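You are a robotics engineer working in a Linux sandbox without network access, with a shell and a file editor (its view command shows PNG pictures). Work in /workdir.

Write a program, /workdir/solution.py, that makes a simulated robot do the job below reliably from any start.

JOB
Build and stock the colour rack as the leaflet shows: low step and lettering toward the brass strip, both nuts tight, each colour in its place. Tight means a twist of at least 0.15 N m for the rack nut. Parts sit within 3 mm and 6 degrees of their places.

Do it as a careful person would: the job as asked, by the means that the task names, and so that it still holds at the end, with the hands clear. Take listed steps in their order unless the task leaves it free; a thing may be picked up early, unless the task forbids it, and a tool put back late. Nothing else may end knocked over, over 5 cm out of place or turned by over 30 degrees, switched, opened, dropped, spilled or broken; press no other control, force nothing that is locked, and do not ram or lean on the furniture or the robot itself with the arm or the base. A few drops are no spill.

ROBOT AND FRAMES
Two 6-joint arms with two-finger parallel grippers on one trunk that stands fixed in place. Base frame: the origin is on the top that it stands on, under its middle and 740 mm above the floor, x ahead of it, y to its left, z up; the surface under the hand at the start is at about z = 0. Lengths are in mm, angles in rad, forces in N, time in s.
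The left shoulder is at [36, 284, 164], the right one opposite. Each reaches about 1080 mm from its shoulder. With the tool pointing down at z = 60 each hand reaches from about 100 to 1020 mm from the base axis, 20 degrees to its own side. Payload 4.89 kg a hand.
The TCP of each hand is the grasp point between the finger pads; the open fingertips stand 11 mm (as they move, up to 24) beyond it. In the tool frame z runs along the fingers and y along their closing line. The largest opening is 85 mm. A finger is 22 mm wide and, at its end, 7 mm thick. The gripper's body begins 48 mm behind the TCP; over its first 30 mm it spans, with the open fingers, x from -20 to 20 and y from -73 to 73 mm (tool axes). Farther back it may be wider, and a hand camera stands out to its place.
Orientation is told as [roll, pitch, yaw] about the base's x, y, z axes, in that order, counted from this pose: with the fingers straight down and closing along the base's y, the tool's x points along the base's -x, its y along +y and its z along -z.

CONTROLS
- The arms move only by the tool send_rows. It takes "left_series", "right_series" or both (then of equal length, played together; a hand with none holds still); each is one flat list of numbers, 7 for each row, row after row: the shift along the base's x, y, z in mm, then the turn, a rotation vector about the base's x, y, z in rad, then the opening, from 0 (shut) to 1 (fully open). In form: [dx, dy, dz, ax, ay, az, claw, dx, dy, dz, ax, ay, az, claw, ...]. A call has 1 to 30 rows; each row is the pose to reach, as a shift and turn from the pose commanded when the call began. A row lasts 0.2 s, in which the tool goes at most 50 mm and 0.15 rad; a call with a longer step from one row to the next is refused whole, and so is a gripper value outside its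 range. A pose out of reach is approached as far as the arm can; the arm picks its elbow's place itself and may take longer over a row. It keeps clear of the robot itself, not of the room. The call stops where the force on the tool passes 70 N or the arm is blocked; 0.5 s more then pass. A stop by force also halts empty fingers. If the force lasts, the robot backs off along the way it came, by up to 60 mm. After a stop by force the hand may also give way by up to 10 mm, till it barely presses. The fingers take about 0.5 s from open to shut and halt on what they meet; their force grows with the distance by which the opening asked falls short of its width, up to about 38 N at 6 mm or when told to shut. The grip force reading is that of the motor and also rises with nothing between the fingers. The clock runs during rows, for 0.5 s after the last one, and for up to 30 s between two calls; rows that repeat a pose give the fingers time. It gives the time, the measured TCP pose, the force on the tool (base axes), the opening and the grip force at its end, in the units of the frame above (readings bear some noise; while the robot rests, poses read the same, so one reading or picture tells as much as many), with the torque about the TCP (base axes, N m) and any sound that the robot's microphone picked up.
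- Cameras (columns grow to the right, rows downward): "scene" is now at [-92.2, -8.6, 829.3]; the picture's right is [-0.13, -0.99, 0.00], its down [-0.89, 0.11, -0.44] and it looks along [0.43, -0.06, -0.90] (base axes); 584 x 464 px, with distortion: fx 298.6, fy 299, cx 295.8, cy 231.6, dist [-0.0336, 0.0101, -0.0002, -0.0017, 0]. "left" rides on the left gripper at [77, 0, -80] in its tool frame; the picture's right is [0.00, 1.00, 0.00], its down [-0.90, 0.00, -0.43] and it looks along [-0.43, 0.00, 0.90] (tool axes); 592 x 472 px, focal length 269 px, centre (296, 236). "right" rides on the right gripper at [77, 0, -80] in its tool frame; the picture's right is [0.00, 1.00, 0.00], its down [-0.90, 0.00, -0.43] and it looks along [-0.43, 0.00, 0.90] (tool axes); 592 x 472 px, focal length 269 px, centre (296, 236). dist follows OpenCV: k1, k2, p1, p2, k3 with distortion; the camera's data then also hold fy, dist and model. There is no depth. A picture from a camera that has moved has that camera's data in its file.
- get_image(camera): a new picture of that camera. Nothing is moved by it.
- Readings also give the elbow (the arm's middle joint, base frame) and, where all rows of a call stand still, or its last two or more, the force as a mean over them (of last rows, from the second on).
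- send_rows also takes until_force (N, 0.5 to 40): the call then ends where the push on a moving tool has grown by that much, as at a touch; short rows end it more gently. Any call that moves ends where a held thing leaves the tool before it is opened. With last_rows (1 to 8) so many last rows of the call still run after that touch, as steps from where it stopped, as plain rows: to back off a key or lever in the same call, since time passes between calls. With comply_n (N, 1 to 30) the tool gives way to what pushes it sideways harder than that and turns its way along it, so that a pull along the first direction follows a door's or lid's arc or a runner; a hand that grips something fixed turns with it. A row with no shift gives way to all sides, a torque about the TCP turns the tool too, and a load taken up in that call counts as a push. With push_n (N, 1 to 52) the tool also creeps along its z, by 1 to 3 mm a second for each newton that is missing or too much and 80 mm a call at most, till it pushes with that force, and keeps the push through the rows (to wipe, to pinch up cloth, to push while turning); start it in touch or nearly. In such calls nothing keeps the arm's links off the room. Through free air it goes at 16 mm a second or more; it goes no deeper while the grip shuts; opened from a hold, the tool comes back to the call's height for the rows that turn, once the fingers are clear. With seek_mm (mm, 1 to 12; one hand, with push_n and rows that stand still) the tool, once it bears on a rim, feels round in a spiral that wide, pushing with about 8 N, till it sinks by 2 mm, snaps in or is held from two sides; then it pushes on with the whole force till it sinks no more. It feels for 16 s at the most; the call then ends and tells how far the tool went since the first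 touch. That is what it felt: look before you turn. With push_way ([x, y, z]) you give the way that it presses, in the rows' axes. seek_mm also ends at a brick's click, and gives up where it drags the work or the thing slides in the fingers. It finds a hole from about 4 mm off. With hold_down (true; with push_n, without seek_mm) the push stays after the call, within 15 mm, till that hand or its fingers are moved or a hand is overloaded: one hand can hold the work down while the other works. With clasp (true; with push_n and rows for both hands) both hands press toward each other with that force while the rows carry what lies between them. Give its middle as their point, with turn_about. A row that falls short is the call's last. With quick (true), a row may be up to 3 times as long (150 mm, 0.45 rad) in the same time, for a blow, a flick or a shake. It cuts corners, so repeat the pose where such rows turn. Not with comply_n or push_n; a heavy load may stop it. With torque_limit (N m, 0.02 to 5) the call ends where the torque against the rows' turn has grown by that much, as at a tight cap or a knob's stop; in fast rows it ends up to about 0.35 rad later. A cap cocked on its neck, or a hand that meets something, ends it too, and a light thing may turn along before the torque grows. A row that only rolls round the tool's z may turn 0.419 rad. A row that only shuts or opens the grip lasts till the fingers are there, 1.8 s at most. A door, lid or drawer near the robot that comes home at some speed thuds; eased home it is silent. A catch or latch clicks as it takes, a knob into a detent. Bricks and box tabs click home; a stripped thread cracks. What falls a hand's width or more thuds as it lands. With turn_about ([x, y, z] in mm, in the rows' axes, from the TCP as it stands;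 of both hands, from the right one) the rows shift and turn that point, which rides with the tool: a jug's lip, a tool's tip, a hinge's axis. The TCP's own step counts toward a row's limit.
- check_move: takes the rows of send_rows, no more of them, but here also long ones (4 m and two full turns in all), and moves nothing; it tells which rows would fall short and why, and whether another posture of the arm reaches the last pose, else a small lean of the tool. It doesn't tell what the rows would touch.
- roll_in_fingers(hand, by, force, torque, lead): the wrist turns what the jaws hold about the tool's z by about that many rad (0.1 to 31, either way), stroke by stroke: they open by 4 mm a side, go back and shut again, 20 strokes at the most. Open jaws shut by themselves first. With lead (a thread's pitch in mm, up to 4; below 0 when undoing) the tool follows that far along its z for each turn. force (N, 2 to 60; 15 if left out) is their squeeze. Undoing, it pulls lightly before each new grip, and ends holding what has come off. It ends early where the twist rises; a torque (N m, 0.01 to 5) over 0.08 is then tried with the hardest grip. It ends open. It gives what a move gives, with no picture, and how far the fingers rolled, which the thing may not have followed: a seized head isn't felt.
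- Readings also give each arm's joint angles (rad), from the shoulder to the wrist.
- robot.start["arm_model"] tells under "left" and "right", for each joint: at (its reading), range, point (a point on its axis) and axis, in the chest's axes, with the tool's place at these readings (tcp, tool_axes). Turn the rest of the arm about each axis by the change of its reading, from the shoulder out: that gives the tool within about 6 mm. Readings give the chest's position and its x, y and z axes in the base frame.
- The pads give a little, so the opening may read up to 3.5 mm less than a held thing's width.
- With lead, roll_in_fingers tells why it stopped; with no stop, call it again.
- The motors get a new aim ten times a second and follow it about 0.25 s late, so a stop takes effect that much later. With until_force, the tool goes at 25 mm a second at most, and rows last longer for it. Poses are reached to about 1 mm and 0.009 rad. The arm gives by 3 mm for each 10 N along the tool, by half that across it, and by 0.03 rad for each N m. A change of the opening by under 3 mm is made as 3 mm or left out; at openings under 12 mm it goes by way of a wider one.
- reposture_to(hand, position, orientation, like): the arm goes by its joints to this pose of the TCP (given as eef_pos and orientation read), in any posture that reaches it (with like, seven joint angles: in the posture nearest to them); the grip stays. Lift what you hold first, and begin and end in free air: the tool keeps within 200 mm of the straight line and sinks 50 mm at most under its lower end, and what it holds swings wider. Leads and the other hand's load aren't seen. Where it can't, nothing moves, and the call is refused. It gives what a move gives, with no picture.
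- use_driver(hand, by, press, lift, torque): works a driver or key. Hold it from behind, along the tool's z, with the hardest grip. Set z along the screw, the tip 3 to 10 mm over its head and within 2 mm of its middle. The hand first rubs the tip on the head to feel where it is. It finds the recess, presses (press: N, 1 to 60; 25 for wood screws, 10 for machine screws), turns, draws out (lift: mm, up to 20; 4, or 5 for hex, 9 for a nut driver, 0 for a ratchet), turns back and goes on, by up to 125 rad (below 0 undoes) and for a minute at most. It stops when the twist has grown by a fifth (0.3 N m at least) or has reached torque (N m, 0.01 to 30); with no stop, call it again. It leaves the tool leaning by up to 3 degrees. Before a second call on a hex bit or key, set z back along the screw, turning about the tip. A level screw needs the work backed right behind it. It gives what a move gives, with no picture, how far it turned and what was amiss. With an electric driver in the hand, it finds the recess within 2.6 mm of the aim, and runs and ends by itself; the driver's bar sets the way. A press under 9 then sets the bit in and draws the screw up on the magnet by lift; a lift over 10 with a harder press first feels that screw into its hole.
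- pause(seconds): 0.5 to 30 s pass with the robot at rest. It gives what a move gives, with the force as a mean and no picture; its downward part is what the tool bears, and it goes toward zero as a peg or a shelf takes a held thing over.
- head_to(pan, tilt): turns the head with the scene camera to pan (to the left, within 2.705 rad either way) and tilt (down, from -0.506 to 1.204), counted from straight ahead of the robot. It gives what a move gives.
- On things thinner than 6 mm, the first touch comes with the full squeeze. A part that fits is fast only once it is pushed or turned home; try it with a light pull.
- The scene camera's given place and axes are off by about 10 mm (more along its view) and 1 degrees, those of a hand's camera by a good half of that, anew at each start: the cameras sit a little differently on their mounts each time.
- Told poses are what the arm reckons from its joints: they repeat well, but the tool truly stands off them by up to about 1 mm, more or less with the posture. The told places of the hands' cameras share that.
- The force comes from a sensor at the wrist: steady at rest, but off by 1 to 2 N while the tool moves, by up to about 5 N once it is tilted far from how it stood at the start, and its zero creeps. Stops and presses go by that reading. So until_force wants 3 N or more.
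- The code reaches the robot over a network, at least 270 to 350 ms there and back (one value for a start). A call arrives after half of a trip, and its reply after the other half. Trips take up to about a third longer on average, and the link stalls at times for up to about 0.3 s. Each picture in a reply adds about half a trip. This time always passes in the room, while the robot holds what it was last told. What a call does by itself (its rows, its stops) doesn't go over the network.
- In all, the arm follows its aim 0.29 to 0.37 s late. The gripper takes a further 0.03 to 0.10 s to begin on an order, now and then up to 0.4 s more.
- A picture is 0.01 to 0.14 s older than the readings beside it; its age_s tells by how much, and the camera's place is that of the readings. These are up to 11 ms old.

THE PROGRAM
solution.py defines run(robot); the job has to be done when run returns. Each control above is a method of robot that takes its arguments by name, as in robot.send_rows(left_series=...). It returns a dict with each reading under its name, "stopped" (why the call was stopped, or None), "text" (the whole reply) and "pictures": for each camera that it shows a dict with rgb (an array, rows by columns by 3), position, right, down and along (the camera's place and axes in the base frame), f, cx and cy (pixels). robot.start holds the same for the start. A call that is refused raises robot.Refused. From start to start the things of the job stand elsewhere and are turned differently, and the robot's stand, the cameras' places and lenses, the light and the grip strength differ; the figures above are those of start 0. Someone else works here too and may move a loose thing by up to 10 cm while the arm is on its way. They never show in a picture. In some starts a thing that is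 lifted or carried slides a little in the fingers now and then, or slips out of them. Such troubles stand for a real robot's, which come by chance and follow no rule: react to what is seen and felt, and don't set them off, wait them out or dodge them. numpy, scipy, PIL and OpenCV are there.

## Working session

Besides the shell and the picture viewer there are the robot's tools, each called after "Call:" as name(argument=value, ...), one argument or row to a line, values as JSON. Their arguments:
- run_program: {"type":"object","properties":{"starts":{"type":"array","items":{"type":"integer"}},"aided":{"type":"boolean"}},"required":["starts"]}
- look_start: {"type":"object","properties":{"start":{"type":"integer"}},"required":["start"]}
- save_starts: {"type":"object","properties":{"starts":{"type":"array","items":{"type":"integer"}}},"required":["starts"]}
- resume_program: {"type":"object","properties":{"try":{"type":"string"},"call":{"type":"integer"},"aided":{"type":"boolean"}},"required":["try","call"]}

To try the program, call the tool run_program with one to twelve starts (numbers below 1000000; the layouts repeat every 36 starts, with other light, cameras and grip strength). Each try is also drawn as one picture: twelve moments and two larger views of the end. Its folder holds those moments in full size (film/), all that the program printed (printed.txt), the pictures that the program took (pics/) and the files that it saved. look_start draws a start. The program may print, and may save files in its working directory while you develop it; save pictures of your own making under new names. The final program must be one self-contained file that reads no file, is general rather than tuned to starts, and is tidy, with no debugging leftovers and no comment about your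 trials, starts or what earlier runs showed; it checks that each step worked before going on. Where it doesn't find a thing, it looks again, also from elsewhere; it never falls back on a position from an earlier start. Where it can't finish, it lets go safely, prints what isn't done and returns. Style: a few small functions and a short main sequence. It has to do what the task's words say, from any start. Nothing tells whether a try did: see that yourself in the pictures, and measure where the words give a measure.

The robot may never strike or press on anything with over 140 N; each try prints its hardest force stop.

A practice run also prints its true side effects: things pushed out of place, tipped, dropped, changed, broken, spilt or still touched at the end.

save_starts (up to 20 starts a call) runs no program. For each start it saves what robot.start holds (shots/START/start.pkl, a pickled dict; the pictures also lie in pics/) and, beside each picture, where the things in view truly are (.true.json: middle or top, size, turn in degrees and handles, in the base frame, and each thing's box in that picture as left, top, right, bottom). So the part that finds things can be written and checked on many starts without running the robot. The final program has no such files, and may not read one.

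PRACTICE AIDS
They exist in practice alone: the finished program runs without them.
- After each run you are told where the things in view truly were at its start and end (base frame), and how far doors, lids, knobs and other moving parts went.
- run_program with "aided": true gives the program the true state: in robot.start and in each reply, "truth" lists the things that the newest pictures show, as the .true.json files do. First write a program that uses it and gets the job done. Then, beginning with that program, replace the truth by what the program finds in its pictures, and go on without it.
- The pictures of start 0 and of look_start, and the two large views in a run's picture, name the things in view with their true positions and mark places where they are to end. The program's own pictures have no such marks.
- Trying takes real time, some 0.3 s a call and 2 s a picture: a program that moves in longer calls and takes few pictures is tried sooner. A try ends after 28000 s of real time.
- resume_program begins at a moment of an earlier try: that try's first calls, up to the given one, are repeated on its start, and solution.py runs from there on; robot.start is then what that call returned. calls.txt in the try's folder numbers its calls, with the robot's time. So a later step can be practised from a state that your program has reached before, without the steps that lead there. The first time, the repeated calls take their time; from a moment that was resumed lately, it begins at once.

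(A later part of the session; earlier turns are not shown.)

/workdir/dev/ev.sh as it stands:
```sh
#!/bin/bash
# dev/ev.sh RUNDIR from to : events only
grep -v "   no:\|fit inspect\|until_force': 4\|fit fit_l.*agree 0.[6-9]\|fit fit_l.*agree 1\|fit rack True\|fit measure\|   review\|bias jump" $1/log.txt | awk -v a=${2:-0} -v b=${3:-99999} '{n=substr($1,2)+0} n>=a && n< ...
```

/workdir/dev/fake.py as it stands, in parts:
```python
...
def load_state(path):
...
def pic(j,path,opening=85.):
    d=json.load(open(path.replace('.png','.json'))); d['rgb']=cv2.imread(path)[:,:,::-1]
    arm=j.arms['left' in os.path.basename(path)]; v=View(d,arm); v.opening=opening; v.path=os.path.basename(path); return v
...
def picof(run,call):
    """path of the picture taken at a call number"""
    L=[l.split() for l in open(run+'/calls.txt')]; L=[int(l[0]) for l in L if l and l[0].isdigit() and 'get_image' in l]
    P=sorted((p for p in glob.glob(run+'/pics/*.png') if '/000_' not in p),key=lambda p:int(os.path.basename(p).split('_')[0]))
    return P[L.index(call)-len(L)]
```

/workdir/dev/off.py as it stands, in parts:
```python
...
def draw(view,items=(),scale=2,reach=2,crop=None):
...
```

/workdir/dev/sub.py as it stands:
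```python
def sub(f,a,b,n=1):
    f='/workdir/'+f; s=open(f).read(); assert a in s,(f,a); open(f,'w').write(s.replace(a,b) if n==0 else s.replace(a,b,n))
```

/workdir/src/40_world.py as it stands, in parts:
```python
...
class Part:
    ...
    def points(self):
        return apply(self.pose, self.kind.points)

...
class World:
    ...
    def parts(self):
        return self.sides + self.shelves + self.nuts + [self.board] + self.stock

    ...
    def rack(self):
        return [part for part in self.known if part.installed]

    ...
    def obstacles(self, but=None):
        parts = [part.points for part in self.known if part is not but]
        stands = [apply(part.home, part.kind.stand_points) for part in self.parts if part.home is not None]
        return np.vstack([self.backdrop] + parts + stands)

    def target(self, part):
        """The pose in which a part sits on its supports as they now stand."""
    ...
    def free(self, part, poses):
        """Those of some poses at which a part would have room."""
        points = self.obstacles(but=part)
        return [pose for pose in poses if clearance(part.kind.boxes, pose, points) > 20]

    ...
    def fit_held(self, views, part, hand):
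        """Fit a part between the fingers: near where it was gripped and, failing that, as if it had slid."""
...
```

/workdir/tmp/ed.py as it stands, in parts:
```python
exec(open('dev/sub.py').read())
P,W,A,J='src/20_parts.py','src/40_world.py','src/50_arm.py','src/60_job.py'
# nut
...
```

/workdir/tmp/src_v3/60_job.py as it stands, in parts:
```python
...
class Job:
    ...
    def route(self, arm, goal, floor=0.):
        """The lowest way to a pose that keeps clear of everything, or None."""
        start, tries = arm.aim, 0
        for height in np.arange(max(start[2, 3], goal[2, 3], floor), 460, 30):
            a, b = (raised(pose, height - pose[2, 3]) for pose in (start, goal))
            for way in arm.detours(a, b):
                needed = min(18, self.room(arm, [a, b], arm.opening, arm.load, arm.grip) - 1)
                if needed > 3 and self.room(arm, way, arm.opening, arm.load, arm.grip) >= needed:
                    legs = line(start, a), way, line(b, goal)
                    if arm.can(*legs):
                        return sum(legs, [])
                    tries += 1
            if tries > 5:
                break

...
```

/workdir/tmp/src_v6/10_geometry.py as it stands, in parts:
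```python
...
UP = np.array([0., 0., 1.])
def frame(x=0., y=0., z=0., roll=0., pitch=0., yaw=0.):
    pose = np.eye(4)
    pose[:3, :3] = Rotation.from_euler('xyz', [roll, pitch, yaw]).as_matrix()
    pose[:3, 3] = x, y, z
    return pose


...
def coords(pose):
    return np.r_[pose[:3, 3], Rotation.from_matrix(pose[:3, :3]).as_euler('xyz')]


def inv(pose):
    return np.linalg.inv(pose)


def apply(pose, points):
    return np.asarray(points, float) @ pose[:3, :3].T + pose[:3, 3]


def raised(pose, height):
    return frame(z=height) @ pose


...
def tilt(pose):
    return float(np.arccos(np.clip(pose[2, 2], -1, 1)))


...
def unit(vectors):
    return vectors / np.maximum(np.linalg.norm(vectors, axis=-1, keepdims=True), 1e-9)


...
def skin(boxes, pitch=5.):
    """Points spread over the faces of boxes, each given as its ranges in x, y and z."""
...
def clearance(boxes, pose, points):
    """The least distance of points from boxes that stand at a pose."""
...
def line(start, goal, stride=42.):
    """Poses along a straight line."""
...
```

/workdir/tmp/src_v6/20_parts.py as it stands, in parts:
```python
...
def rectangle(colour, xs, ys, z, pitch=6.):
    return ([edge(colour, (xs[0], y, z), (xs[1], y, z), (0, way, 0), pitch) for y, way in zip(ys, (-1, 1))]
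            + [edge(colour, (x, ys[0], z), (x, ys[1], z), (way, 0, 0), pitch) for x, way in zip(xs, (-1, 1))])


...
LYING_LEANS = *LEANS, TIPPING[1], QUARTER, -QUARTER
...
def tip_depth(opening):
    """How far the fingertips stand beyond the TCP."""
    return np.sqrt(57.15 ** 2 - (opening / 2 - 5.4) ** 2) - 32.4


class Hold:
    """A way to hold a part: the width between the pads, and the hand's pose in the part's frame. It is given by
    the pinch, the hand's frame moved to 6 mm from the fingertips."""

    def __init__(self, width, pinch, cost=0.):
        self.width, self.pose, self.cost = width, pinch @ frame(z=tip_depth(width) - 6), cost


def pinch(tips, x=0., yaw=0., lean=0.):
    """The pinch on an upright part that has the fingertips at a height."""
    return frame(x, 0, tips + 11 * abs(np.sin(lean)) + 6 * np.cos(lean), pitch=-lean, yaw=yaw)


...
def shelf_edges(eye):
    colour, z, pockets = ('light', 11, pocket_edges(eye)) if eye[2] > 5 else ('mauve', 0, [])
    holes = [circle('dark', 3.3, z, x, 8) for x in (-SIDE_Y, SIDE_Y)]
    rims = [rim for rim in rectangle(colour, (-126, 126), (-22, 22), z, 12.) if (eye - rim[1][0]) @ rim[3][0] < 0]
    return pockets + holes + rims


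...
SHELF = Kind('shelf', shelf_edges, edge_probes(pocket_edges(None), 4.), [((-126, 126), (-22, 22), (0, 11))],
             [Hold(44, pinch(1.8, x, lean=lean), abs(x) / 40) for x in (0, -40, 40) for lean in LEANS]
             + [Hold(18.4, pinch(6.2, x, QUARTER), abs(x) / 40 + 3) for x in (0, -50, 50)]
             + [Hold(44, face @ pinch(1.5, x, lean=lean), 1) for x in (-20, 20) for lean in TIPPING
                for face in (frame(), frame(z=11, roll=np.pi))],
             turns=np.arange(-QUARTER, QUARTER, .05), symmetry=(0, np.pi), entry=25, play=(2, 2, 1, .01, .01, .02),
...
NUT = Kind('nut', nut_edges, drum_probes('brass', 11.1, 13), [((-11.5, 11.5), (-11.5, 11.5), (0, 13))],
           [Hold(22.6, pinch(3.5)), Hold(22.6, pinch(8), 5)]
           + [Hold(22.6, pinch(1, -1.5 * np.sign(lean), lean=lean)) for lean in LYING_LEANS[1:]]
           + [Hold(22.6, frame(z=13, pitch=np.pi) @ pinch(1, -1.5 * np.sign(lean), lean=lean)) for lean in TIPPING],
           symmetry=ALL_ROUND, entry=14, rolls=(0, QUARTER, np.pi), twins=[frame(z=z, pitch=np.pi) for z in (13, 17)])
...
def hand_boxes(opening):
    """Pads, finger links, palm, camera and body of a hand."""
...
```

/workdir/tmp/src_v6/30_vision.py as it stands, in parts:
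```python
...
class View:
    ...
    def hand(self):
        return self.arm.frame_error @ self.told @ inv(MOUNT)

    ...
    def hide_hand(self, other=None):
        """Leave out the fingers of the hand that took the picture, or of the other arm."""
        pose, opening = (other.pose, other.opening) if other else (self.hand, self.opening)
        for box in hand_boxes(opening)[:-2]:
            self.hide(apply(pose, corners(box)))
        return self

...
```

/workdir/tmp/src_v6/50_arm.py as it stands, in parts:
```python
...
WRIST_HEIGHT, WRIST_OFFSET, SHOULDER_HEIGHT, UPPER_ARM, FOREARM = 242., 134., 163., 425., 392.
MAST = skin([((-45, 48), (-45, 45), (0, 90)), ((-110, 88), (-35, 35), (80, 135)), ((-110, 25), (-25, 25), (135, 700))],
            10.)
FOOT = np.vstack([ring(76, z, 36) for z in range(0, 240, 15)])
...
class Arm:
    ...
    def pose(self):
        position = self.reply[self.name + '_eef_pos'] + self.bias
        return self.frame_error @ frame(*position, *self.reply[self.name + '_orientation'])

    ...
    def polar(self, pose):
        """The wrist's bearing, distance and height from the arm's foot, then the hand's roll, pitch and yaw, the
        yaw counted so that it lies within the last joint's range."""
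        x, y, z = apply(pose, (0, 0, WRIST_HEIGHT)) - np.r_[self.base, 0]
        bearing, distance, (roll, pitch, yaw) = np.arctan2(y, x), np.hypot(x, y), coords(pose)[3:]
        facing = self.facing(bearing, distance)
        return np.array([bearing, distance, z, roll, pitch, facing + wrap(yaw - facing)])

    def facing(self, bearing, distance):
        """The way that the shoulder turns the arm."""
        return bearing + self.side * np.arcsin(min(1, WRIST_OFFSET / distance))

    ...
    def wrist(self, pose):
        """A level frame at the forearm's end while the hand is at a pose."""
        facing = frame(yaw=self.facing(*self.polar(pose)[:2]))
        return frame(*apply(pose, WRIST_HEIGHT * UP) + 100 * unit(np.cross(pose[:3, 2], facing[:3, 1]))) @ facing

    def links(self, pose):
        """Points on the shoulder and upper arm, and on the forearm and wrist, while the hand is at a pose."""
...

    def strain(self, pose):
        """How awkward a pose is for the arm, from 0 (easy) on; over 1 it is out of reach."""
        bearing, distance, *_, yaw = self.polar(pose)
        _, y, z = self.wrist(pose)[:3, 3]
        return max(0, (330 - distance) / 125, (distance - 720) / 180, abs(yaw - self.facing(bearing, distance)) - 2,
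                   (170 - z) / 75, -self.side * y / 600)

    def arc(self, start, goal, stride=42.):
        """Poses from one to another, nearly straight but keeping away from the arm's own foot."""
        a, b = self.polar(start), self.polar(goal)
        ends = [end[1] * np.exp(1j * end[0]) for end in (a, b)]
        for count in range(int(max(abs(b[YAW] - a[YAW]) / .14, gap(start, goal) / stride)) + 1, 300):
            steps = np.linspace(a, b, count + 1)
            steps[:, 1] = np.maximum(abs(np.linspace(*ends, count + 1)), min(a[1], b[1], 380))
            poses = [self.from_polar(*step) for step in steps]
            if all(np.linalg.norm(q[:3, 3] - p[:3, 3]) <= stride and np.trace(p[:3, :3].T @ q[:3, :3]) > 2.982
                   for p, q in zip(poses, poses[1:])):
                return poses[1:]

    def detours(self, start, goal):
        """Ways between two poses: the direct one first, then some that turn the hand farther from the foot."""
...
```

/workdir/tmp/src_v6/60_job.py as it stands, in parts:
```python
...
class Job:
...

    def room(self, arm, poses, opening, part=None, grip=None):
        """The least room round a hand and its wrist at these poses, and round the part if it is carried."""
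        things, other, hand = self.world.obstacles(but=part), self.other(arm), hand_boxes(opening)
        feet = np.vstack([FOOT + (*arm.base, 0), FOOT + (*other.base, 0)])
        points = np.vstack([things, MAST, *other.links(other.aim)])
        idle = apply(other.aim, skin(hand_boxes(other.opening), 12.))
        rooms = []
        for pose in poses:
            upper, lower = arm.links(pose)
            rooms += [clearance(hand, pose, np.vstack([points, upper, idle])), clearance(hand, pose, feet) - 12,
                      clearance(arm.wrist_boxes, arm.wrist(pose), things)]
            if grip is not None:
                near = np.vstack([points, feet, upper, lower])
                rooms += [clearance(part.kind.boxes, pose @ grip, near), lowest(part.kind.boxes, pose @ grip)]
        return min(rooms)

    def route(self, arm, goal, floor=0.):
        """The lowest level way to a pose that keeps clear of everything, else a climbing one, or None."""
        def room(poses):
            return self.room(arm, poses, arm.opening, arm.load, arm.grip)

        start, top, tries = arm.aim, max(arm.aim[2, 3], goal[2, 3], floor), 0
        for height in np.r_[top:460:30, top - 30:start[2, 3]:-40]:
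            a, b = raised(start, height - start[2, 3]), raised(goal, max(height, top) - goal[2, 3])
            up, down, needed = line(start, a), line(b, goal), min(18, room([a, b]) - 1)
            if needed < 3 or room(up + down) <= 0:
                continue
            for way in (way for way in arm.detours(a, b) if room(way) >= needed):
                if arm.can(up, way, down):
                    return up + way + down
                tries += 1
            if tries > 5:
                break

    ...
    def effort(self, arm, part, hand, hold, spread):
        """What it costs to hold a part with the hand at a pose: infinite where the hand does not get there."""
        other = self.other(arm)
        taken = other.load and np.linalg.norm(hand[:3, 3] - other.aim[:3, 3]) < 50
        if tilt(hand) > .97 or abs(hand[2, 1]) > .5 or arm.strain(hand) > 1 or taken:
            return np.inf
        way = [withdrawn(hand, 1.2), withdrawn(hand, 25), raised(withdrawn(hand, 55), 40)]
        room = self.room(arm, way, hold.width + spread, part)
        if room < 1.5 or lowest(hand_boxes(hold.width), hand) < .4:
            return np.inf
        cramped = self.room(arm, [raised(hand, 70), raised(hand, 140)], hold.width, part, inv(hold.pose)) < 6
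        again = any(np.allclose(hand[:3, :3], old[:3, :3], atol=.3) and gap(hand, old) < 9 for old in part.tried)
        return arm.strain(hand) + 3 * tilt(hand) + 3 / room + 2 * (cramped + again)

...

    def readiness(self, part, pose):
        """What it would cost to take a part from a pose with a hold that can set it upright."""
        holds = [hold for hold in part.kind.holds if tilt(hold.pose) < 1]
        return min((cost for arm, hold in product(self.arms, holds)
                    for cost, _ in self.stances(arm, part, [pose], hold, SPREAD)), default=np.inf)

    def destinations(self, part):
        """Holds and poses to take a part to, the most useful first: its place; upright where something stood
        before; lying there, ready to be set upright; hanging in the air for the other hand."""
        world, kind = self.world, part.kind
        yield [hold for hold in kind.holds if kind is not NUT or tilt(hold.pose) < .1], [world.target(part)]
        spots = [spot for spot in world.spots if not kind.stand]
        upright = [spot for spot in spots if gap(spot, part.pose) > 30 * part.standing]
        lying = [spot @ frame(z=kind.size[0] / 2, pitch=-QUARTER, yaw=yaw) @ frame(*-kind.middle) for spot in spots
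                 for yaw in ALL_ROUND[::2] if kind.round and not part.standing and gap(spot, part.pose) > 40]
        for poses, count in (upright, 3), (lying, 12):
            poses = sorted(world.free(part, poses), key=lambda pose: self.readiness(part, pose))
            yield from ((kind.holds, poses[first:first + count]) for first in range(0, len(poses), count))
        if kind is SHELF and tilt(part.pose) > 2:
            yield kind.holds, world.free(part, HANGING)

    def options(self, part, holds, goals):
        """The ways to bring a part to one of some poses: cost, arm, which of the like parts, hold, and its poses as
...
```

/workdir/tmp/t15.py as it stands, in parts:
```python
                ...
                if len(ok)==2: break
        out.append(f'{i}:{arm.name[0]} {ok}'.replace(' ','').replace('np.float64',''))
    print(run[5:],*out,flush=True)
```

```bash
cd /workdir && W=190 dev/ev.sh runs/049_start6 180 1100 | grep -v "picked\|roll_in" | head -60;  W=190 dev/ev.sh runs/049_start38 600 760 | grep -v "picked\|roll_in" | head -40
```

```text
[181 356s] plan left hand [ 286.31 -339.28 24.09 0. 0. 3.14] w 44 goal [325.85 -71.83 90.48 0. 0. -1.45]
[211 383s] fit fit_held shelf left agree 0.89 [-0.74 -0.06 1.35] [0. 3. 0.]
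[213 389s] CATCH [-0.79 0.04 9.06] F [-2.1, 0.2, -1.8] M [0.02, 0.04, -0.06]
[214 391s] RUB [-0.89 0.14 7.26] F [-1.5, -0.4, -1.2] M [0.02, 0.07, -0.08]
[215 393s] RUB [-0.29 -0.36 2.06] F [-7.5, -1.2, 0.7] M [-0.07, 0.09, -0.23]
[215 393s] lower: True calls 4 [-0.29 -0.36 2.06] F [-7.5, -1.2, 0.7]
[221 404s] seated [-0.88 -0.65 0. 0. 0. 0.3 ]
[221 404s] ==== part 4 shelf
[444 528s] plan right hand [ 344.62 -409.57 26.65 0. 0.45 0.02] w 44 goal [ 378.19 -113.26 121.21 0. 0.45 -1.45]
[459 551s] fit fit_held shelf right agree 0.96 [ 0.08 -0.03 -0.55] [-0. 1. 0.]
[461 558s] lower: True calls 2 [-0.15 -0.05 0.51] F [-0.5, 0.1, 0.6]
[467 569s] seated [ 0. -0.87 0. 0. 0. 0.32]
[467 569s] ==== part 5 nut
[470 578s] plan right hand [455.84 152.83 27.94 0. 0. 0. ] w 22.6 goal [358.32 46.86 132.21 0. 0. 0.12]
[482 594s] fit fit_held nut right agree 1.00 [-0.26 -0.02 -0.23] [-0. 0. 0.]
[484 599s] lower: True calls 2 [-0.55 0.58 5.02] F [-2.0, -0.1, 0.2]
[492 790s] seated [ 0.4 -0.58 -0. 0. 0. -0. ]
[492 790s] ==== part 6 nut
[495 822s] plan right hand [141.25 55.09 27.41 0. 0.25 -0.39] w 22.6 goal [ 303.17 -409.95 27.41 0. 0.25 0.02]
[508 845s] lower: True calls 2 [ 0.3 -0.68 -0.27] F [-1.3, -0.7, 0.0]
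[519 865s] find silver pot False (array([ 150.39, -189.68, 13. ]), 'tilt 0.00')
[519 865s] find nut True (array([ 297.07, -411.44, 6.26]), 'tilt 0.22')
[532 900s] LOOKED nut [ 296.65 -410.91 6.5 ] tilt 0 truth None
[764 1076s] plan right hand [ 299.22 -405.42 27.41 -0. 0.25 1.13] w 22.6 goal [ 291.21 -339.58 27.41 -0. 0.25 -0. ]
[777 1098s] lower: True calls 2 [-0.03 -0.3 -0.37] F [-0.9, -0.6, 0.2]
[788 1118s] find nut True (array([ 284.7 , -339.99, 6.5 ]), 'tilt 0.00')
[801 1154s] LOOKED nut [ 284.72 -340.32 6.5 ] tilt 0 truth None
[601 1019s] seated [-0.52 -0.31 -0. 0. 0. -0. ]
[601 1019s] ==== part 6 nut
[604 1027s] plan right hand [465.97 291.89 27.94 0. 0. 0. ] w 22.6 goal [ 412.59 -238.62 134.58 0. 0. 0.08]
[616 1044s] fit fit_held nut right agree 1.00 [-0.27 -0.02 0.19] [-0. 0. 0.]
[618 1050s] lower: True calls 2 [0.58 0.47 3.94] F [-0.4, -0.4, 0.9]
[627 1243s] !! inspect it holds its side at the wrong distance for the back board
[636 1258s] find nut True (array([ 412.3 , -238.13, 111.85]), 'tilt 0.29')
[648 1288s] LOOKED nut [ 412.05 -238.14 111.5 ] tilt 0 truth None
[652 1301s] plan right hand [ 412.05 -238.14 132.94 -0. -0. 0.14] w 22.6 goal [ 411.62 -238.09 134.4 0. 0. 0.08]
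[666 1344s] !! inspect it holds its side at the wrong distance for the back board
[675 1360s] find nut True (array([ 411.62, -237.99, 111.5 ]), 'tilt 0.00')
[687 1389s] LOOKED nut [ 411.63 -238.05 111.5 ] tilt 0 truth None
[691 1402s] plan right hand [ 411.63 -238.05 132.94 0. -0. -0.44] w 22.6 goal [ 411.53 -238.31 134.02 0. 0. 0.47]
[704 1442s] seated [0.14 0.72 0. 0. 0. 0. ]
[704 1442s] ==== part 7 back board
[707 1448s] plan right hand [ 506.58 -433.59 123.61 0.02 0. -1.42] w 4 goal [ 435.26 -122.23 194.78 0. 0. -1.49]
[725 1499s] fit fit_held back board left agree 0.84 [-0.57 -0. -4.79] [0. 3. 0.]
[725 1499s] HELD 0.84 [-0.57 -0. -4.79 0. 0. 0. ]
[731 1510s] CATCH [ 0.6 0.3 12.31] F [0.8, -0.8, 0.6] M [0.07, -0.07, -0.07]
[732 1512s] RUB [-1.3 0.4 12.51] F [3.0, 1.2, 0.1] M [0.31, -0.33, -0.04]
[733 1514s] RUB [ 1.2 -0.5 9.41] F [-1.3, 2.3, -0.5] M [0.13, -0.11, -0.02]
[734 1516s] RUB [-0.8 1.2 5.81] F [2.7, -1.1, -0.8] M [-0.24, -0.35, -0.03]
[735 1518s] RUB [-1.1 -1.3 3.41] F [2.7, 0.2, -0.3] M [0.02, -0.31, -0.01]
[736 1520s] RUB [-1.2 -0.5 1.41] F [4.9, -2.1, -0.1] M [-0.05, -0.52, -0.01]
[736 1520s] lower: True calls 7 [-1.2 -0.5 1.41] F [4.9, -2.1, -0.1]
[742 1531s] seated [-0.47 2.11 0. 0. 0. 0.21]
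[742 1531s] ==== part 8 red bottle
[749 1544s] plan right hand [164.89 360.34 68.98 0. -0.45 2.75] w 17.5 goal [388.41 -51.41 168.71 0. -0.45 0.08]
[755 1551s] fit fit_level red bottle right agree 0.57 [-1.08 0.51 0. ] [0. 0. 0.]
```

```bash
cd /workdir && W=190 dev/ev.sh runs/049_start6 800 1200 | grep -v "picked\|roll_in" | head -20; grep survey runs/049_start6/log.txt | cut -c1-600;  sed -n '/\[532 /,/\[764 /p' runs/049_start6/log.txt | sed 's/.*no: //; s/row [0-9, ]*//g; s/[0-9.]* mm.*//' | cut -c1-90 | uniq -c | head -20
```

```text
[801 1154s] LOOKED nut [ 284.72 -340.32 6.5 ] tilt 0 truth None
[1106 1391s] plan left hand [ 281.93 -334.94 27.41 0. -0.25 -1.09] w 22.6 goal [ 320.03 -262.07 27.41 0. -0.25 0.44]
[1119 1415s] lower: True calls 2 [-0.12 -0.11 0.19] F [0.9, -1.0, 0.6]
[1135 1459s] find nut True (array([ 324.84, -259.47, 6.14]), 'tilt 0.17')
[1147 1493s] LOOKED nut [ 324.92 -260.05 6.5 ] tilt 0 truth None
[1151 1508s] plan right hand [ 324.92 -260.05 27.94 0. -0. 1.13] w 22.6 goal [ 385.39 -179.11 132.22 0. 0. 0.12]
[1163 1524s] fit fit_held nut right agree 1.00 [ 0.27 -0.03 0.03] [-0. 0. -0.]
[1165 1528s] CATCH [ 0.66 0.22 14.73] F [-1.6, -0.2, -0.3] M [0.07, -0.23, 0.02]
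[1166 1531s] RUB [-2.04 0.12 13.53] F [0.0, -0.2, -1.5] M [0.09, -0.24, 0.01]
[1167 1533s] RUB [ 0.76 -0.78 6.03] F [-6.1, -1.6, 3.3] M [-0.02, -0.16, 0.02]
[1167 1533s] lower: True calls 4 [ 0.76 -0.78 6.03] F [-6.1, -1.6, 3.3]
[1175 1723s] seated [ 0.78 -0.98 -0. 0. 0. -0. ]
[1175 1723s] ==== part 7 back board
[1178 1730s] plan right hand [ 526.29 -310.43 123.63 0.02 0. -1.26] w 4 goal [404.44 -61.9 192.82 0. 0. -1.45]
[1196 1787s] fit fit_held back board left agree 0.81 [-1.21 0. 1.32] [ 0. -1. 0.]
[1200 1793s] CATCH [ 0.11 -0.01 30.5 ] F [-1.5, -0.6, -2.6] M [0.11, -0.19, 0.01]
[75 132s] survey plinth(329,-71) side(267,175) side(276,124) shelf(297,-410) shelf(286,-339) shelf(325,-259) nut(455,152) nut(135,57) back(528,-309) red(259,269) orange(354,333) green(258,343) blue(335,264) black(207,271) beige(229,413) purple(440,258) yellow(-7,122) gold(410,138) pink(189,0) silver(150,-189) teal(123,-96)
      1 [532 900s]  LOOKED nut [ 296.65 -410.91    6.5 ] tilt 0 truth None
     15 right hand would fall short: (: the arm would meet the robot's body; short by 
      1 left hand would fall short: (: joint 3 at its end (1 is at the shoulder); short by 69
      2 left hand would fall short: (: joint 3 at its end (1 is at the shoulder); short by 61
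      2 left hand would fall short: (: joint 3 at its end (1 is at the shoulder); short b
      1 left hand would fall short: (: joint 3 at its end (1 is at the shoulder); sho
      1 left hand would fall short: (: joint 3 at its end (1 is at the shoulder); short by 69
      2 left hand would fall short: (: joint 3 at its end (1 is at the shoulder); short by 61
      2 left hand would fall short: (: joint 3 at its end (1 is at the shoulder); short b
      1 left hand would fall short: (: joint 3 at its end (1 is at the shoulder); sho
      1 left hand would fall short: (: joint 3 at its end (1 is at the shoulder); short by 69
      2 left hand would fall short: (: joint 3 at its end (1 is at the shoulder); short by 61
      2 left hand would fall short: (: joint 3 at its end (1 is at the shoulder); short b
      1 left hand would fall short: (: joint 3 at its end (1 is at the shoulder); sho
     15 right hand would fall short: (: the arm would meet the robot's body; short by 
      1 left hand would fall short: (: joint 3 at its end (1 is at the shoulder); short by 69
      2 left hand would fall short: (: joint 3 at its end (1 is at the shoulder); short by 61
      2 left hand would fall short: (: joint 3 at its end (1 is at the shoulder); short b
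      1 left hand would fall short: (: joint 3 at its end (1 is at the shoulder); sho
      1 left hand would fall short: (: joint 3 at its end (1 is at the shoulder); short by 69
```

```bash
cd /workdir && python3 - <<'EOF'
exec(open('dev/sub.py').read())
sub('src/20_parts.py',"""    return pockets + holes + rims
""","""    seams = [(shade, points, along, 0 * out - UP) for shade, points, along, out in
             rectangle('light', (-126, 126), (-22, 22), 5, 3.) if unit(eye - points.mean(0)) @ out[0] > .7]
    return pockets + holes + rims + seams
""")
EOF
cat > tmp/t21.py <<'EOF'
exec(open('dev/fake.py').read())
run='runs/049_start38'; j=load_state(run+'/state03.pkl'); w=j.world; p=w.parts[3]; ims=[]
hold=[h for h in SHELF.holds if abs(coords(h.pose)[4]+.65)<.01 and h.pose[0,3]<-30][0]
for call in (402,413,441,463):
    v=pic(j,picof(run,call),44. if call>402 else 55).hide_hand(); p.pose=v.hand@inv(hold.pose); g=p.pose
    a=w.fit_held([v],p,v.hand); print(call,a,coords(inv(v.hand)@p.pose@inv(g)@v.hand))
    ims.append(cv2.resize(draw(v,[(SHELF.shape,p.pose)]),(710,566)))
cv2.imwrite('tmp/m.png',np.vstack([np.hstack(ims[:2]),np.hstack(ims[2:])]))
EOF
python3 tmp/t21.py
```

```text
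402 0.46904761904761905 [-5.929 -0.    -4.458 -0.     0.205 -0.   ]
413 0.282258064516129 [ 5.737  0.    -8.345  0.     0.195  0.   ]
441 0.48513513513513506 [-0.447  0.     3.822 -0.     0.214 -0.   ]
463 0.4033333333333333 [-0.592 -0.     3.355  0.     0.216 -0.   ]
```

View /workdir/tmp/m.png

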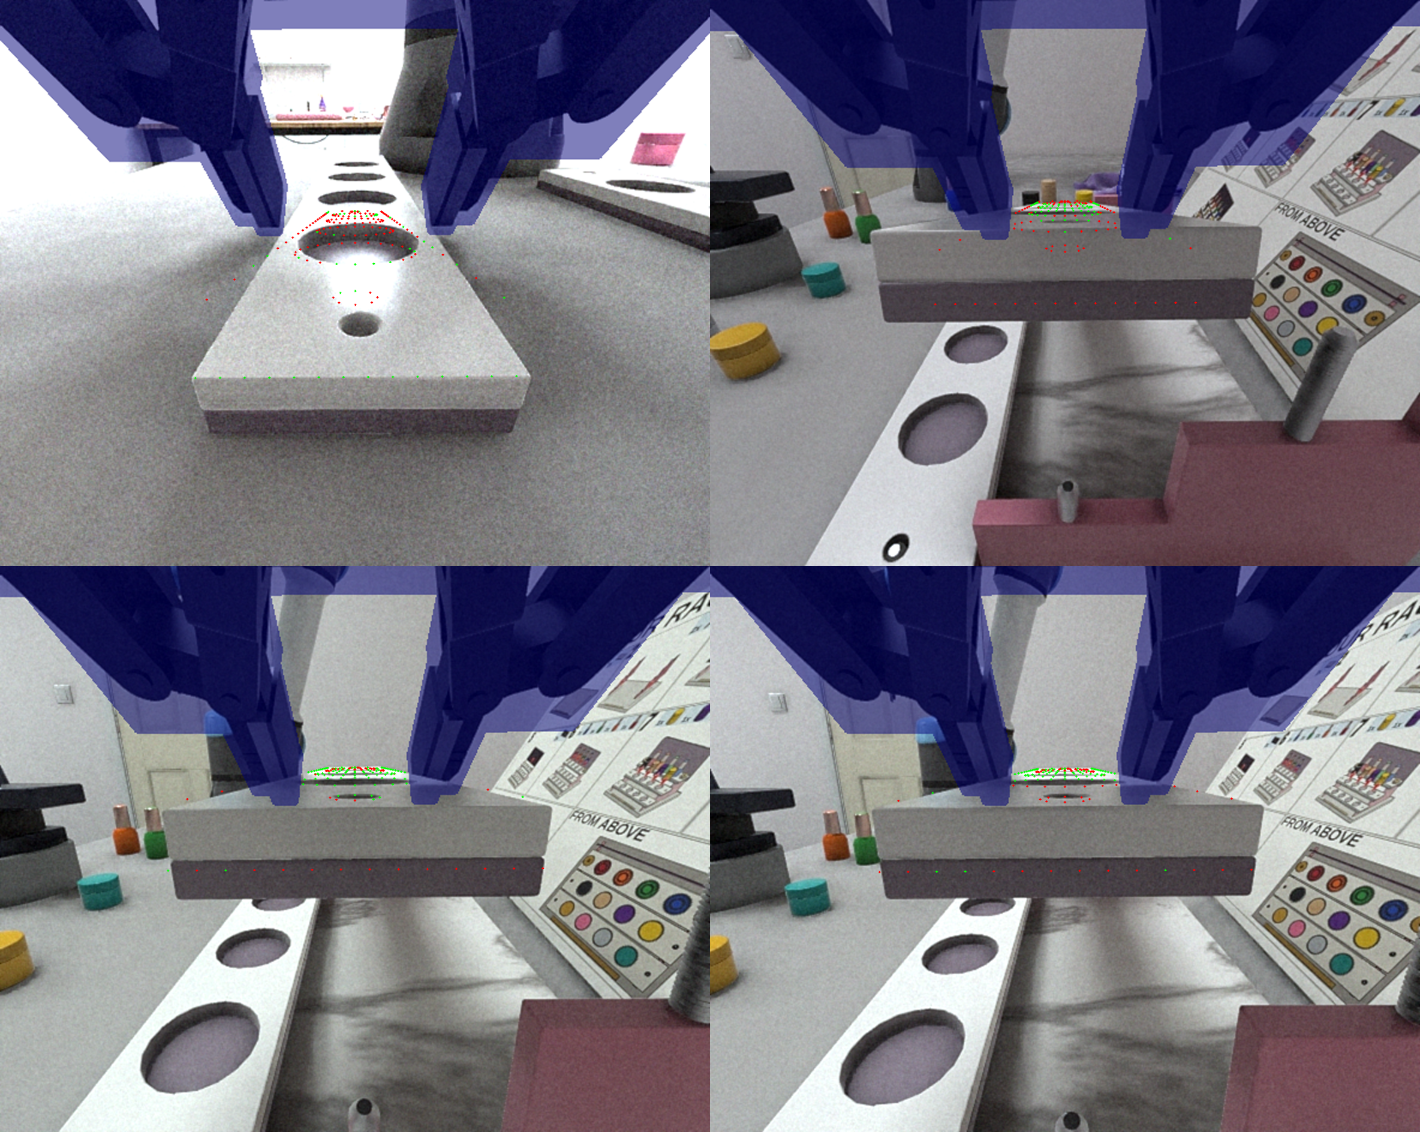

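```bash
cd /workdir && cp tmp/src_v6/20_parts.py src/20_parts.py && python3 - <<'EOF'
exec(open('dev/sub.py').read())
P='src/20_parts.py'
sub(P,"""    the pinch, the hand's frame moved to 6 mm from the fingertips.\"\"\"

    def __init__(self, width, pinch, cost=0.):
        self.width, self.pose, self.cost = width, pinch @ frame(z=tip_depth(width) - 6), cost
""","""    the pinch, the hand's frame moved to 6 mm from the fingertips. Only from a final hold is a part set in the rack.\"\"\"

    def __init__(self, width, pinch, cost=0., final=True):
        self.width, self.pose, self.cost = width, pinch @ frame(z=tip_depth(width) - 6), cost
        self.final = final and tilt(self.pose) < 1
""")
sub(P,"""[Hold(44, pinch(1.8, x, lean=lean), abs(x) / 40) for x""","""[Hold(44, pinch(1.8, x, lean=lean), abs(x) / 40, lean < .3) for x""")
sub(P,"""[Hold(44, face @ pinch(1.5, x, lean=lean), 1) for x""","""[Hold(44, face @ pinch(1.5, x, lean=lean), 1, lean < .3) for x""")
sub(P,"""[Hold(22.6, pinch(1, -1.5 * np.sign(lean), lean=lean)) for lean in LYING_LEANS[1:]]""","""[Hold(22.6, pinch(1, -1.5 * np.sign(lean), lean=lean), final=False) for lean in LYING_LEANS[1:]]""")
J='src/60_job.py'
sub(J,"""    def readiness(self, part, pose):
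        \"\"\"What it would cost to take a part from a pose with a hold that can set it upright.\"\"\"
        holds = [hold for hold in part.kind.holds if tilt(hold.pose) < 1]
        return min(""","""    def readiness(self, part, pose, holds):
        \"\"\"What it would cost to take a part from a pose with the best of some holds.\"\"\"
        return min(""")
sub(J,"""        yield [hold for hold in kind.holds if kind is not NUT or tilt(hold.pose) < .1], [world.target(part)]
""","""        final = [hold for hold in kind.holds if hold.final]
        yield final, [world.target(part)]
""")
sub(J,"""        for poses, count in (upright, 3), (lying, 12):
            poses = sorted(world.free(part, poses), key=lambda pose: self.readiness(part, pose))
""","""        for poses, count, holds in (upright, 2, final), (lying, 12, [h for h in kind.holds if tilt(h.pose) < 1]):
            poses = sorted(world.free(part, poses), key=lambda pose: self.readiness(part, pose, holds))
""")
sub(J,"""        start, top, tries = arm.aim, max(arm.aim[2, 3], goal[2, 3], floor), 0
        for height in np.r_[top:460:30, top - 30:start[2, 3]:-40]:
            a, b = raised(start, height - start[2, 3]), raised(goal, max(height, top) - goal[2, 3])
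            up, down, needed = line(start, a), line(b, goal), min(18, room([a, b]) - 1)
            if needed < 3 or room(up + down) <= 0:
                continue
""","""        start, tries = arm.aim, 0
        low, top = sorted((start[2, 3], max(goal[2, 3], floor)))
        for height in np.r_[top:460:30, top - 30:low:-40, low]:
            a, b = raised(start, max(0, height - start[2, 3])), raised(goal, max(0, max(height, floor) - goal[2, 3]))
            up, down, needed = line(start, a), line(b, goal), min(18, room([a, b]) - 1)
            if max(arm.stretch(a), arm.stretch(b)) > 1.1 or needed < 3 or room(up + down) <= 0:
                continue
""")
sub(J,'''else a climbing one, or None''','''else a sloping one, or None''')
A='src/50_arm.py'
sub(A,"""    def strain(self, pose):
        \"\"\"How awkward a pose is for the arm, from 0 (easy) on; over 1 it is out of reach.\"\"\"
        bearing, distance, *_, yaw = self.polar(pose)
        _, y, z = self.wrist(pose)[:3, 3]
        return max(0, (330 - distance) / 125, (distance - 720) / 180, abs(yaw - self.facing(bearing, distance)) - 2,
""","""    def stretch(self, pose):
        \"\"\"How nearly straight the arm is at a pose: 0 or less with a well bent elbow, 1 close to its full reach.\"\"\"
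        x, y, z = self.wrist(pose)[:3, 3] - (*self.base, SHOULDER_HEIGHT)
        return (np.sqrt(max(0, x * x + y * y + z * z - WRIST_OFFSET ** 2)) - 630) / 170

    def strain(self, pose):
        \"\"\"How awkward a pose is for the arm, from 0 (easy) on; over 1 it is out of reach.\"\"\"
        bearing, distance, *_, yaw = self.polar(pose)
        _, y, z = self.wrist(pose)[:3, 3]
        return max(0, (330 - distance) / 125, self.stretch(pose), abs(yaw - self.facing(bearing, distance)) - 2,
""")
EOF
awk 'length>120' src/*.py
cat > tmp/t22.py <<'EOF'
exec(open('dev/fake.py').read())
j=load_state('runs/049_start44/state01.pkl'); w=j.world; arm=j.arms[1]
for z in (82,150,200,220,250,280,318): p=frame(425,-370,z,yaw=-.06); print(z,'%.2f'%arm.stretch(p),round(arm.stretch(p)*170+630),end='; ')
p=w.parts[1]; p.pose=w.target(p); p.installed=True; arm.aim=frame(425,-370,150,yaw=-.06); arm.reply=dict(arm.reply); arm.reply['left_opening']=14
way=j.route(arm,arm.parking); print([(int(q[2,3]),round(arm.stretch(q),2)) for q in way][:12])
for run,i in (('runs/049_start44',1),('runs/049_start38',3),('runs/049_start6',6),('runs/049_start6',4)):
    j=load_state(run+'/state%02d.pkl'%i); p=j.world.parts[i]
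    for k,d in enumerate(j.destinations(p)):
        o=sorted(j.options(p,*d),key=lambda o:o[0]); print(run,i,k,len(o),[(round(c,1),a.name[0],coords(s@h.pose)[[0,1,4,5]].round(1).tolist(),coords(g)[:2].round().tolist()) for c,a,l,h,s,g in o[:3]])
        if k==1: break
EOF
python3 tmp/t22.py | sed 's/np.float64//g'; grep -m3 "no: left" runs/049_start44/log.txt; grep -A8 "^13[6-9] " runs/049_start44/calls.txt | cut -c1-200 | head -5
```

```text
82 0.86 777; 150 0.96 794; 200 1.06 810; 220 1.10 817; 250 1.17 828; 280 1.24 840; 318 1.34 857; [139 267s]    no: left hand would fall short: row 3 (row 3: joint 3 at its end (1 is at the shoulder); short by 35.0 mm and 0.0 
[140 267s]    no: left hand would fall short: row 3, 4 (row 3: joint 3 at its end (1 is at the shoulder); short by 34.0 mm and 0
[141 267s]    no: left hand would fall short: row 2, 3, 4 (row 2: joint 3 at its end (1 is at the shoulder); short by 17.0 mm an
136 262.9 s send_rows
137 264.5 s send_rows
138 266.8 s send_rows
139 267.3 s check_move
140 267.7 s check_moveTraceback (most recent call last):
  File "/workdir/tmp/t22.py", line 5, in <module>
    way=j.route(arm,arm.parking); print([(int(q[2,3]),round(arm.stretch(q),2)) for q in way][:12])
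                                                                                        ^^^
TypeError: 'NoneType' object is not iterable
```

```bash
cd /workdir && cat > tmp/t23.py <<'EOF'
exec(open('dev/fake.py').read())
j=load_state('runs/049_start44/state01.pkl'); w=j.world; arm=j.arms[1]
p=w.parts[1]; p.pose=w.target(p); p.installed=True; arm.aim=frame(425,-370,150,yaw=-.06); arm.reply=dict(arm.reply); arm.reply['left_opening']=14
print(coords(arm.parking),coords(j.arms[0].aim))
for z in (208,168):
  a=raised(arm.aim,z-150)
  for way in arm.detours(a,arm.parking): print([(coords(q)[:3].round().astype(int).tolist(),round(j.room(arm,[q],14))) for q in way[::2]]); print(j.room(arm,[a],14),j.room(arm,line(arm.aim,a),14))
EOF
python3 tmp/t23.py
```

```text
[-244.535  647.419  318.       0.       0.       2.   ] [-244.444 -647.544  318.177    0.001    0.001   -1.998]
[([453, -340, 209], 28), ([504, -276, 212], 28), ([546, -210, 215], 28), ([581, -142, 218], 28), ([607, -73, 220], 15), ([625, -4, 223], 1), ([636, 64, 226], 0), ([639, 130, 228], 7), ([636, 194, 231], 28), ([625, 255, 234], 28), ([609, 312, 237], 28), ([588, 364, 239], 28), ([562, 412, 242], 28), ([531, 455, 245], 28), ([498, 493, 247], 28), ([462, 524, 250], 28), ([424, 550, 253], 28), ([405, 580, 256], 28), ([389, 610, 258], 28), ([371, 639, 261], 28), ([350, 666, 264], 28), ([326, 691, 266], 28), ([301, 714, 269], 28), ([274, 734, 272], 28), ([245, 752, 275], 28), ([214, 767, 277], 28), ([182, 780, 280], 28), ([150, 789, 283], 28), ([116, 796, 285], 28), ([82, 799, 288], 28), ([48, 800, 291], 28), ([14, 797, 294], 28), ([-20, 792, 296], 28), ([-53, 783, 299], 28), ([-85, 771, 302], 28), ([-116, 757, 304], 28), ([-145, 740, 307], 28), ([-173, 720, 310], 28), ([-199, 698, 313], 28), ([-223, 674, 315], 28),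 ([-245, 647, 318], 28)]
28.0 28.0
[([453, -339, 209], 28), ([503, -274, 212], 28), ([544, -207, 215], 28), ([577, -138, 218], 28), ([602, -69, 220], 17), ([619, 0, 223], 9), ([628, 69, 226], 0), ([630, 135, 228], 17), ([624, 198, 231], 28), ([612, 258, 234], 28), ([595, 315, 237], 28), ([571, 366, 239], 28), ([544, 413, 242], 28), ([513, 454, 245], 28), ([478, 489, 247], 28), ([442, 519, 250], 28), ([418, 548, 253], 28), ([405, 580, 256], 28), ([389, 610, 258], 28), ([371, 639, 261], 28), ([350, 666, 264], 28), ([326, 691, 266], 28), ([301, 714, 269], 28), ([274, 734, 272], 28), ([245, 752, 275], 28), ([214, 767, 277], 28), ([182, 780, 280], 28), ([150, 789, 283], 28), ([116, 796, 285], 28), ([82, 799, 288], 28), ([48, 800, 291], 28), ([14, 797, 294], 28), ([-20, 792, 296], 28), ([-53, 783, 299], 28), ([-85, 771, 302], 28), ([-116, 757, 304], 28), ([-145, 740, 307], 28), ([-173, 720, 310], 28), ([-206, 706, 313], 28), ([-253, 701, 315], 28), ([-301, 689, 318], 28), ([-245, 647, 318], 28)]
28.0 28.0
[([452, -338, 209], 28), ([500, -273, 212], 28), ([539, -205, 215], 28), ([570, -135, 217], 28), ([593, -66, 220], 24), ([608, 3, 223], 16), ([615, 71, 225], 11), ([615, 137, 228], 25), ([607, 199, 231], 28), ([594, 258, 233], 28), ([575, 312, 236], 28), ([550, 362, 239], 28), ([522, 407, 242], 28), ([490, 446, 244], 28), ([455, 479, 247], 28), ([429, 509, 250], 28), ([420, 542, 252], 28), ([408, 573, 255], 28), ([393, 603, 258], 28), ([375, 632, 260], 28), ([355, 659, 263], 28), ([333, 684, 266], 28), ([308, 708, 268], 28), ([282, 728, 271], 28), ([254, 747, 274], 28), ([224, 763, 276], 28), ([193, 776, 279], 28), ([161, 786, 282], 28), ([128, 794, 284], 28), ([94, 798, 287], 28), ([61, 800, 290], 28), ([27, 799, 293], 28), ([-6, 794, 295], 28), ([-39, 787, 298], 28), ([-71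, 777, 301], 28), ([-105, 769, 303], 28), ([-151, 780, 306], 28), ([-200, 785, 309], 28), ([-252, 785, 311], 28), ([-306, 778, 314], 28), ([-361, 764, 317], 28), ([-360, 734, 318], 28), ([-302, 691, 318], 28), ([-245, 647, 318], 28)]
28.0 28.0
[([453, -340, 170], 28), ([504, -276, 174], 28), ([546, -210, 177], 28), ([581, -142, 181], 18), ([607, -73, 185], 3), ([625, -4, 188], 0), ([636, 64, 192], 0), ([639, 130, 196], 0), ([636, 194, 199], 28), ([625, 255, 203], 28), ([609, 312, 207], 28), ([588, 364, 211], 28), ([562, 412, 214], 28), ([531, 455, 218], 28), ([498, 493, 222], 28), ([462, 524, 225], 28), ([424, 550, 229], 28), ([405, 580, 233], 28), ([389, 610, 237], 28), ([371, 639, 240], 28), ([350, 666, 244], 28), ([326, 691, 248], 28), ([301, 714, 251], 28), ([274, 734, 255], 28), ([245, 752, 259], 28), ([214, 767, 262], 28), ([182, 780, 266], 28), ([150, 789, 270], 28), ([116, 796, 274], 28), ([82, 799, 277], 28), ([48, 800, 281], 28), ([14, 797, 285], 28), ([-20, 792, 288], 28), ([-53, 783, 292], 28), ([-85, 771, 296], 28), ([-116, 757, 299], 28), ([-145, 740, 303], 28), ([-173, 720, 307], 28), ([-199, 698, 311], 28), ([-223, 674, 314], 28), ([-245, 647, 318], 28)]
24.737449412711655 24.737449412711655
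[([453, -339, 170], 28), ([503, -274, 174], 28), ([544, -207, 177], 28), ([577, -138, 181], 22), ([602, -69, 185], 3), ([619, 0, 188], 0), ([628, 69, 192], 0), ([630, 135, 196], 4), ([624, 198, 199], 28), ([612, 258, 203], 28), ([595, 315, 207], 28), ([571, 366, 211], 28), ([544, 413, 214], 28), ([513, 454, 218], 28), ([478, 489, 222], 28), ([442, 519, 225], 28), ([418, 548, 229], 28), ([405, 580, 233], 28), ([389, 610, 237], 28), ([371, 639, 240], 28), ([350, 666, 244], 28), ([326, 691, 248], 28), ([301, 714, 251], 28), ([274, 734, 255], 28), ([245, 752, 259], 28), ([214, 767, 262], 28), ([182, 780, 266], 28), ([150, 789, 270], 28), ([116, 796, 274], 28), ([82, 799, 277], 28), ([48, 800, 281], 28), ([14, 797, 285], 28), ([-20, 792, 288], 28), ([-53, 783, 292], 28), ([-85, 771, 296], 28), ([-116, 757, 299], 28), ([-145, 740, 303], 28), ([-173, 720, 307], 28), ([-206, 706, 311], 28), ([-253, 701, 314], 28), ([-301, 689, 318], 28), ([-245, 647, 318], 28)]
24.737449412711655 24.737449412711655
[([452, -338, 170], 28), ([500, -273, 173], 28), ([539, -205, 177], 28), ([570, -135, 181], 28), ([593, -66, 184], 6), ([608, 3, 188], 4), ([615, 71, 192], 0), ([615, 137, 195], 13), ([607, 199, 199], 28), ([594, 258, 203], 28), ([575, 312, 206], 28), ([550, 362, 210], 28), ([522, 407, 214], 28), ([490, 446, 217], 28), ([455, 479, 221], 28), ([429, 509, 225], 28), ([420, 542, 228], 28), ([408, 573, 232], 28), ([393, 603, 236], 28), ([375, 632, 239], 28), ([355, 659, 243], 28), ([333, 684, 247], 28), ([308, 708, 250], 28), ([282, 728, 254], 28), ([254, 747, 258], 28), ([224, 763, 261], 28), ([193, 776, 265], 28), ([161, 786, 269], 28), ([128, 794, 272], 28), ([94, 798, 276], 28), ([61, 800, 280], 28), ([27, 799, 283], 28), ([-6, 794, 287], 28), ([-39, 787, 291], 28), ([-71, 777, 294],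 28), ([-105, 769, 298], 28), ([-151, 780, 302], 28), ([-200, 785, 305], 28), ([-252, 785, 309], 28), ([-306, 778, 313], 28), ([-361, 764, 316], 28), ([-360, 734, 318], 28), ([-302, 691, 318], 28), ([-245, 647, 318], 28)]
24.737449412711655 24.737449412711655
```

```bash
cd /workdir && python3 - <<'EOF'
exec(open('dev/sub.py').read())
J='src/60_job.py'
sub(J,"""        start, tries = arm.aim, 0
        low, top = sorted((start[2, 3], max(goal[2, 3], floor)))
        for height in np.r_[top:460:30, top - 30:low:-40, low]:
            a, b = raised(start, max(0, height - start[2, 3])), raised(goal, max(0, max(height, floor) - goal[2, 3]))
            up, down, needed = line(start, a), line(b, goal), min(18, room([a, b]) - 1)
            if max(arm.stretch(a), arm.stretch(b)) > 1.1 or needed < 3 or room(up + down) <= 0:
                continue
""","""        start, top, tries = arm.aim, max(arm.aim[2, 3], goal[2, 3], floor), 0
        for height in np.r_[top:460:30, top - 30:start[2, 3]:-40]:
            *up, a = arm.ascent(start, height)
            *down, b = arm.ascent(goal, max(height, top))
            up, down, needed = up[1:] + [a], down[::-1], min(18, room([a, b]) - 1)
            if needed < 3 or room(up + down) <= 0:
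                continue
""")
sub(J,'''else a sloping one, or None''','''else a climbing one, or None''')
A='src/50_arm.py'
sub(A,"""    def arc(self, start, goal, stride=42.):
""","""    def ascent(self, pose, height):
        \"\"\"Poses from one straight up to a height, drawn in toward the foot where the arm is too short for that.\"\"\"
        inward, limit = frame(*4 * unit(self.base - pose[:2, 3])), max(.95, self.stretch(pose))
        top = raised(pose, height - pose[2, 3])
        poses = [pose] + line(pose, top, 42. if self.stretch(top) < limit else 30.)
        for k in range(1, len(poses)):
            while self.stretch(poses[k]) > limit + .01:
                poses[k] = inward @ poses[k]
        return poses

    def arc(self, start, goal, stride=42.):
""")
EOF
awk 'length>120' src/*.py; python3 tmp/t22.py | sed 's/np.float64//g'
```

```text
82 0.86 777; 150 0.96 794; 200 1.06 810; 220 1.10 817; 250 1.17 828; 280 1.24 840; 318 1.34 857; [(178, (0.97)), (206, (0.96)), (234, (0.95)), (262, (0.96)), (290, (0.97)), (318, (0.96)), (318, (0.88)), (318, (0.8)), (318, (0.73)), (318, (0.65)), (318, (0.57)), (318, (0.5))]
runs/049_start44 1 0 6 [((1.1), 'l', [360.3, -72.2, 0.0, 0.1], [403.0, -369.0]), ((3.3), 'l', [360.3, -72.2, 0.0, -3.1], [403.0, -369.0]), ((13.8), 'l', [384.3, -53.5, -0.6, -1.5], [403.0, -369.0])]
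runs/049_start38 3 0 50 [((12.4), 'l', [291.9, -396.6, 0.0, -0.0], [357.0, -129.0]), ((12.8), 'l', [291.9, -396.6, 0.0, -0.0], [357.0, -129.0]), ((12.8), 'l', [291.9, -396.6, 0.0, 3.1], [357.0, -129.0])]
runs/049_start6 6 0 0 []
runs/049_start6 6 1 90 [((2.2), 'r', [141.2, 55.1, 0.2, -0.4], [285.0, -340.0]), ((2.4), 'r', [141.2, 55.1, 0.2, -0.4], [285.0, -340.0]), ((2.7), 'r', [141.7, 57.4, 0.3, 0.0], [285.0, -340.0])]
runs/049_start6 4 0 55 [((14.9), 'l', [297.5, -410.5, 0.0, 0.0], [373.0, -67.0]), ((15.3), 'l', [297.5, -410.5, 0.0, -3.1], [373.0, -67.0]), ((15.4), 'l', [297.5, -410.5, 0.0, 0.0], [373.0, -67.0])]
runs/049_start6 4 1 93 [((15.1), 'l', [297.5, -410.5, 0.0, 0.0], [285.0, -340.0]), ((15.5), 'l', [297.5, -410.5, 0.0, 0.0], [285.0, -340.0]), ((15.5), 'l', [297.5, -410.5, 0.0, -3.1], [285.0, -340.0])]
```

```bash
cd /workdir && python3 - <<'EOF'
exec(open('dev/sub.py').read())
J='src/60_job.py'
sub(J,"""    def room(self, arm, poses, opening, part=None, grip=None):
        \"\"\"The least room round a hand and its wrist at these poses, and round the part if it is carried.\"\"\"
        things, other, hand = self.world.obstacles(but=part), self.other(arm), hand_boxes(opening)
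        feet = np.vstack([FOOT + (*arm.base, 0), FOOT + (*other.base, 0)])
        points = np.vstack([things, MAST, *other.links(other.aim)])
        idle = apply(other.aim, skin(hand_boxes(other.opening), 12.))
""","""    def room(self, arm, poses, opening, part=None, grip=None, later=False):
        \"\"\"The least room round a hand and its wrist at these poses, and round the part if it is carried: now, or
        later, when the other arm has made way.\"\"\"
        things, other, hand = self.world.obstacles(but=part), self.other(arm), hand_boxes(opening)
        feet = np.vstack([FOOT + (*arm.base, 0), FOOT + (*other.base, 0)])
        waiting = other.parking if later and not other.load else other.aim
        points = np.vstack([things, MAST, *other.links(waiting)])
        idle = apply(waiting, skin(hand_boxes(other.opening), 12.))
""")
sub(J,"""        room = self.room(arm, way, hold.width + spread, part)
""","""        room = self.room(arm, way, hold.width + spread, part, later=True)
""")
sub(J,"""hold.width, part, inv(hold.pose)) < 6""","""hold.width, part, inv(hold.pose), True) < 6""")
EOF
awk 'length>120' src/*.py; sed -i '3,5d' tmp/t22.py; python3 tmp/t22.py | sed 's/np.float64//g'
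```

```text
runs/049_start44 1 0 9 [(0.6, 'r', [360.3, -72.2, 0.0, 0.1], [403.0, -369.0]), ((1.1), 'l', [360.3, -72.2, 0.0, 0.1], [403.0, -369.0]), ((3.3), 'l', [360.3, -72.2, 0.0, -3.1], [403.0, -369.0])]
runs/049_start38 3 0 110 [((12.4), 'l', [291.9, -396.6, 0.0, -0.0], [357.0, -129.0]), ((12.8), 'r', [291.9, -396.6, 0.0, -0.0], [357.0, -129.0]), ((12.8), 'r', [291.9, -396.6, 0.0, -0.0], [357.0, -129.0])]
runs/049_start6 6 0 0 []
runs/049_start6 6 1 110 [((2.2), 'r', [141.2, 55.1, 0.2, -0.4], [285.0, -340.0]), ((2.4), 'r', [141.2, 55.1, 0.2, -0.4], [285.0, -340.0]), ((2.7), 'r', [141.7, 57.4, 0.3, 0.0], [285.0, -340.0])]
runs/049_start6 4 0 92 [((14.9), 'l', [297.5, -410.5, 0.0, 0.0], [373.0, -67.0]), ((15.3), 'r', [297.5, -410.5, 0.0, 0.0], [373.0, -67.0]), ((15.3), 'r', [297.5, -410.5, 0.0, 0.0], [373.0, -67.0])]
runs/049_start6 4 1 93 [((15.1), 'l', [297.5, -410.5, 0.0, 0.0], [285.0, -340.0]), ((15.5), 'l', [297.5, -410.5, 0.0, 0.0], [285.0, -340.0]), ((15.5), 'l', [297.5, -410.5, 0.0, -3.1], [285.0, -340.0])]
```

```bash
cd /workdir && cat > tmp/t23.py <<'EOF'
exec(open('dev/fake.py').read())
j=load_state('runs/049_start6/state06.pkl'); w=j.world; p=w.parts[6]
for s in w.spots: print(coords(s)[:2],clearance(NUT.boxes,s,w.obstacles(but=p)),j.readiness(p,s,NUT.holds[:2]))
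EOF
python3 tmp/t23.py
```

```text
[ 325.53  -259.511] 39.38233661802771 0.4525482267758152
[ 285.143 -339.573] 40.0 0.5421555584842401
[ 297.11  -410.069] 40.0 0.8631521177537897
[455.839 152.654] 19.39216264716037 0.16843962139811838
```

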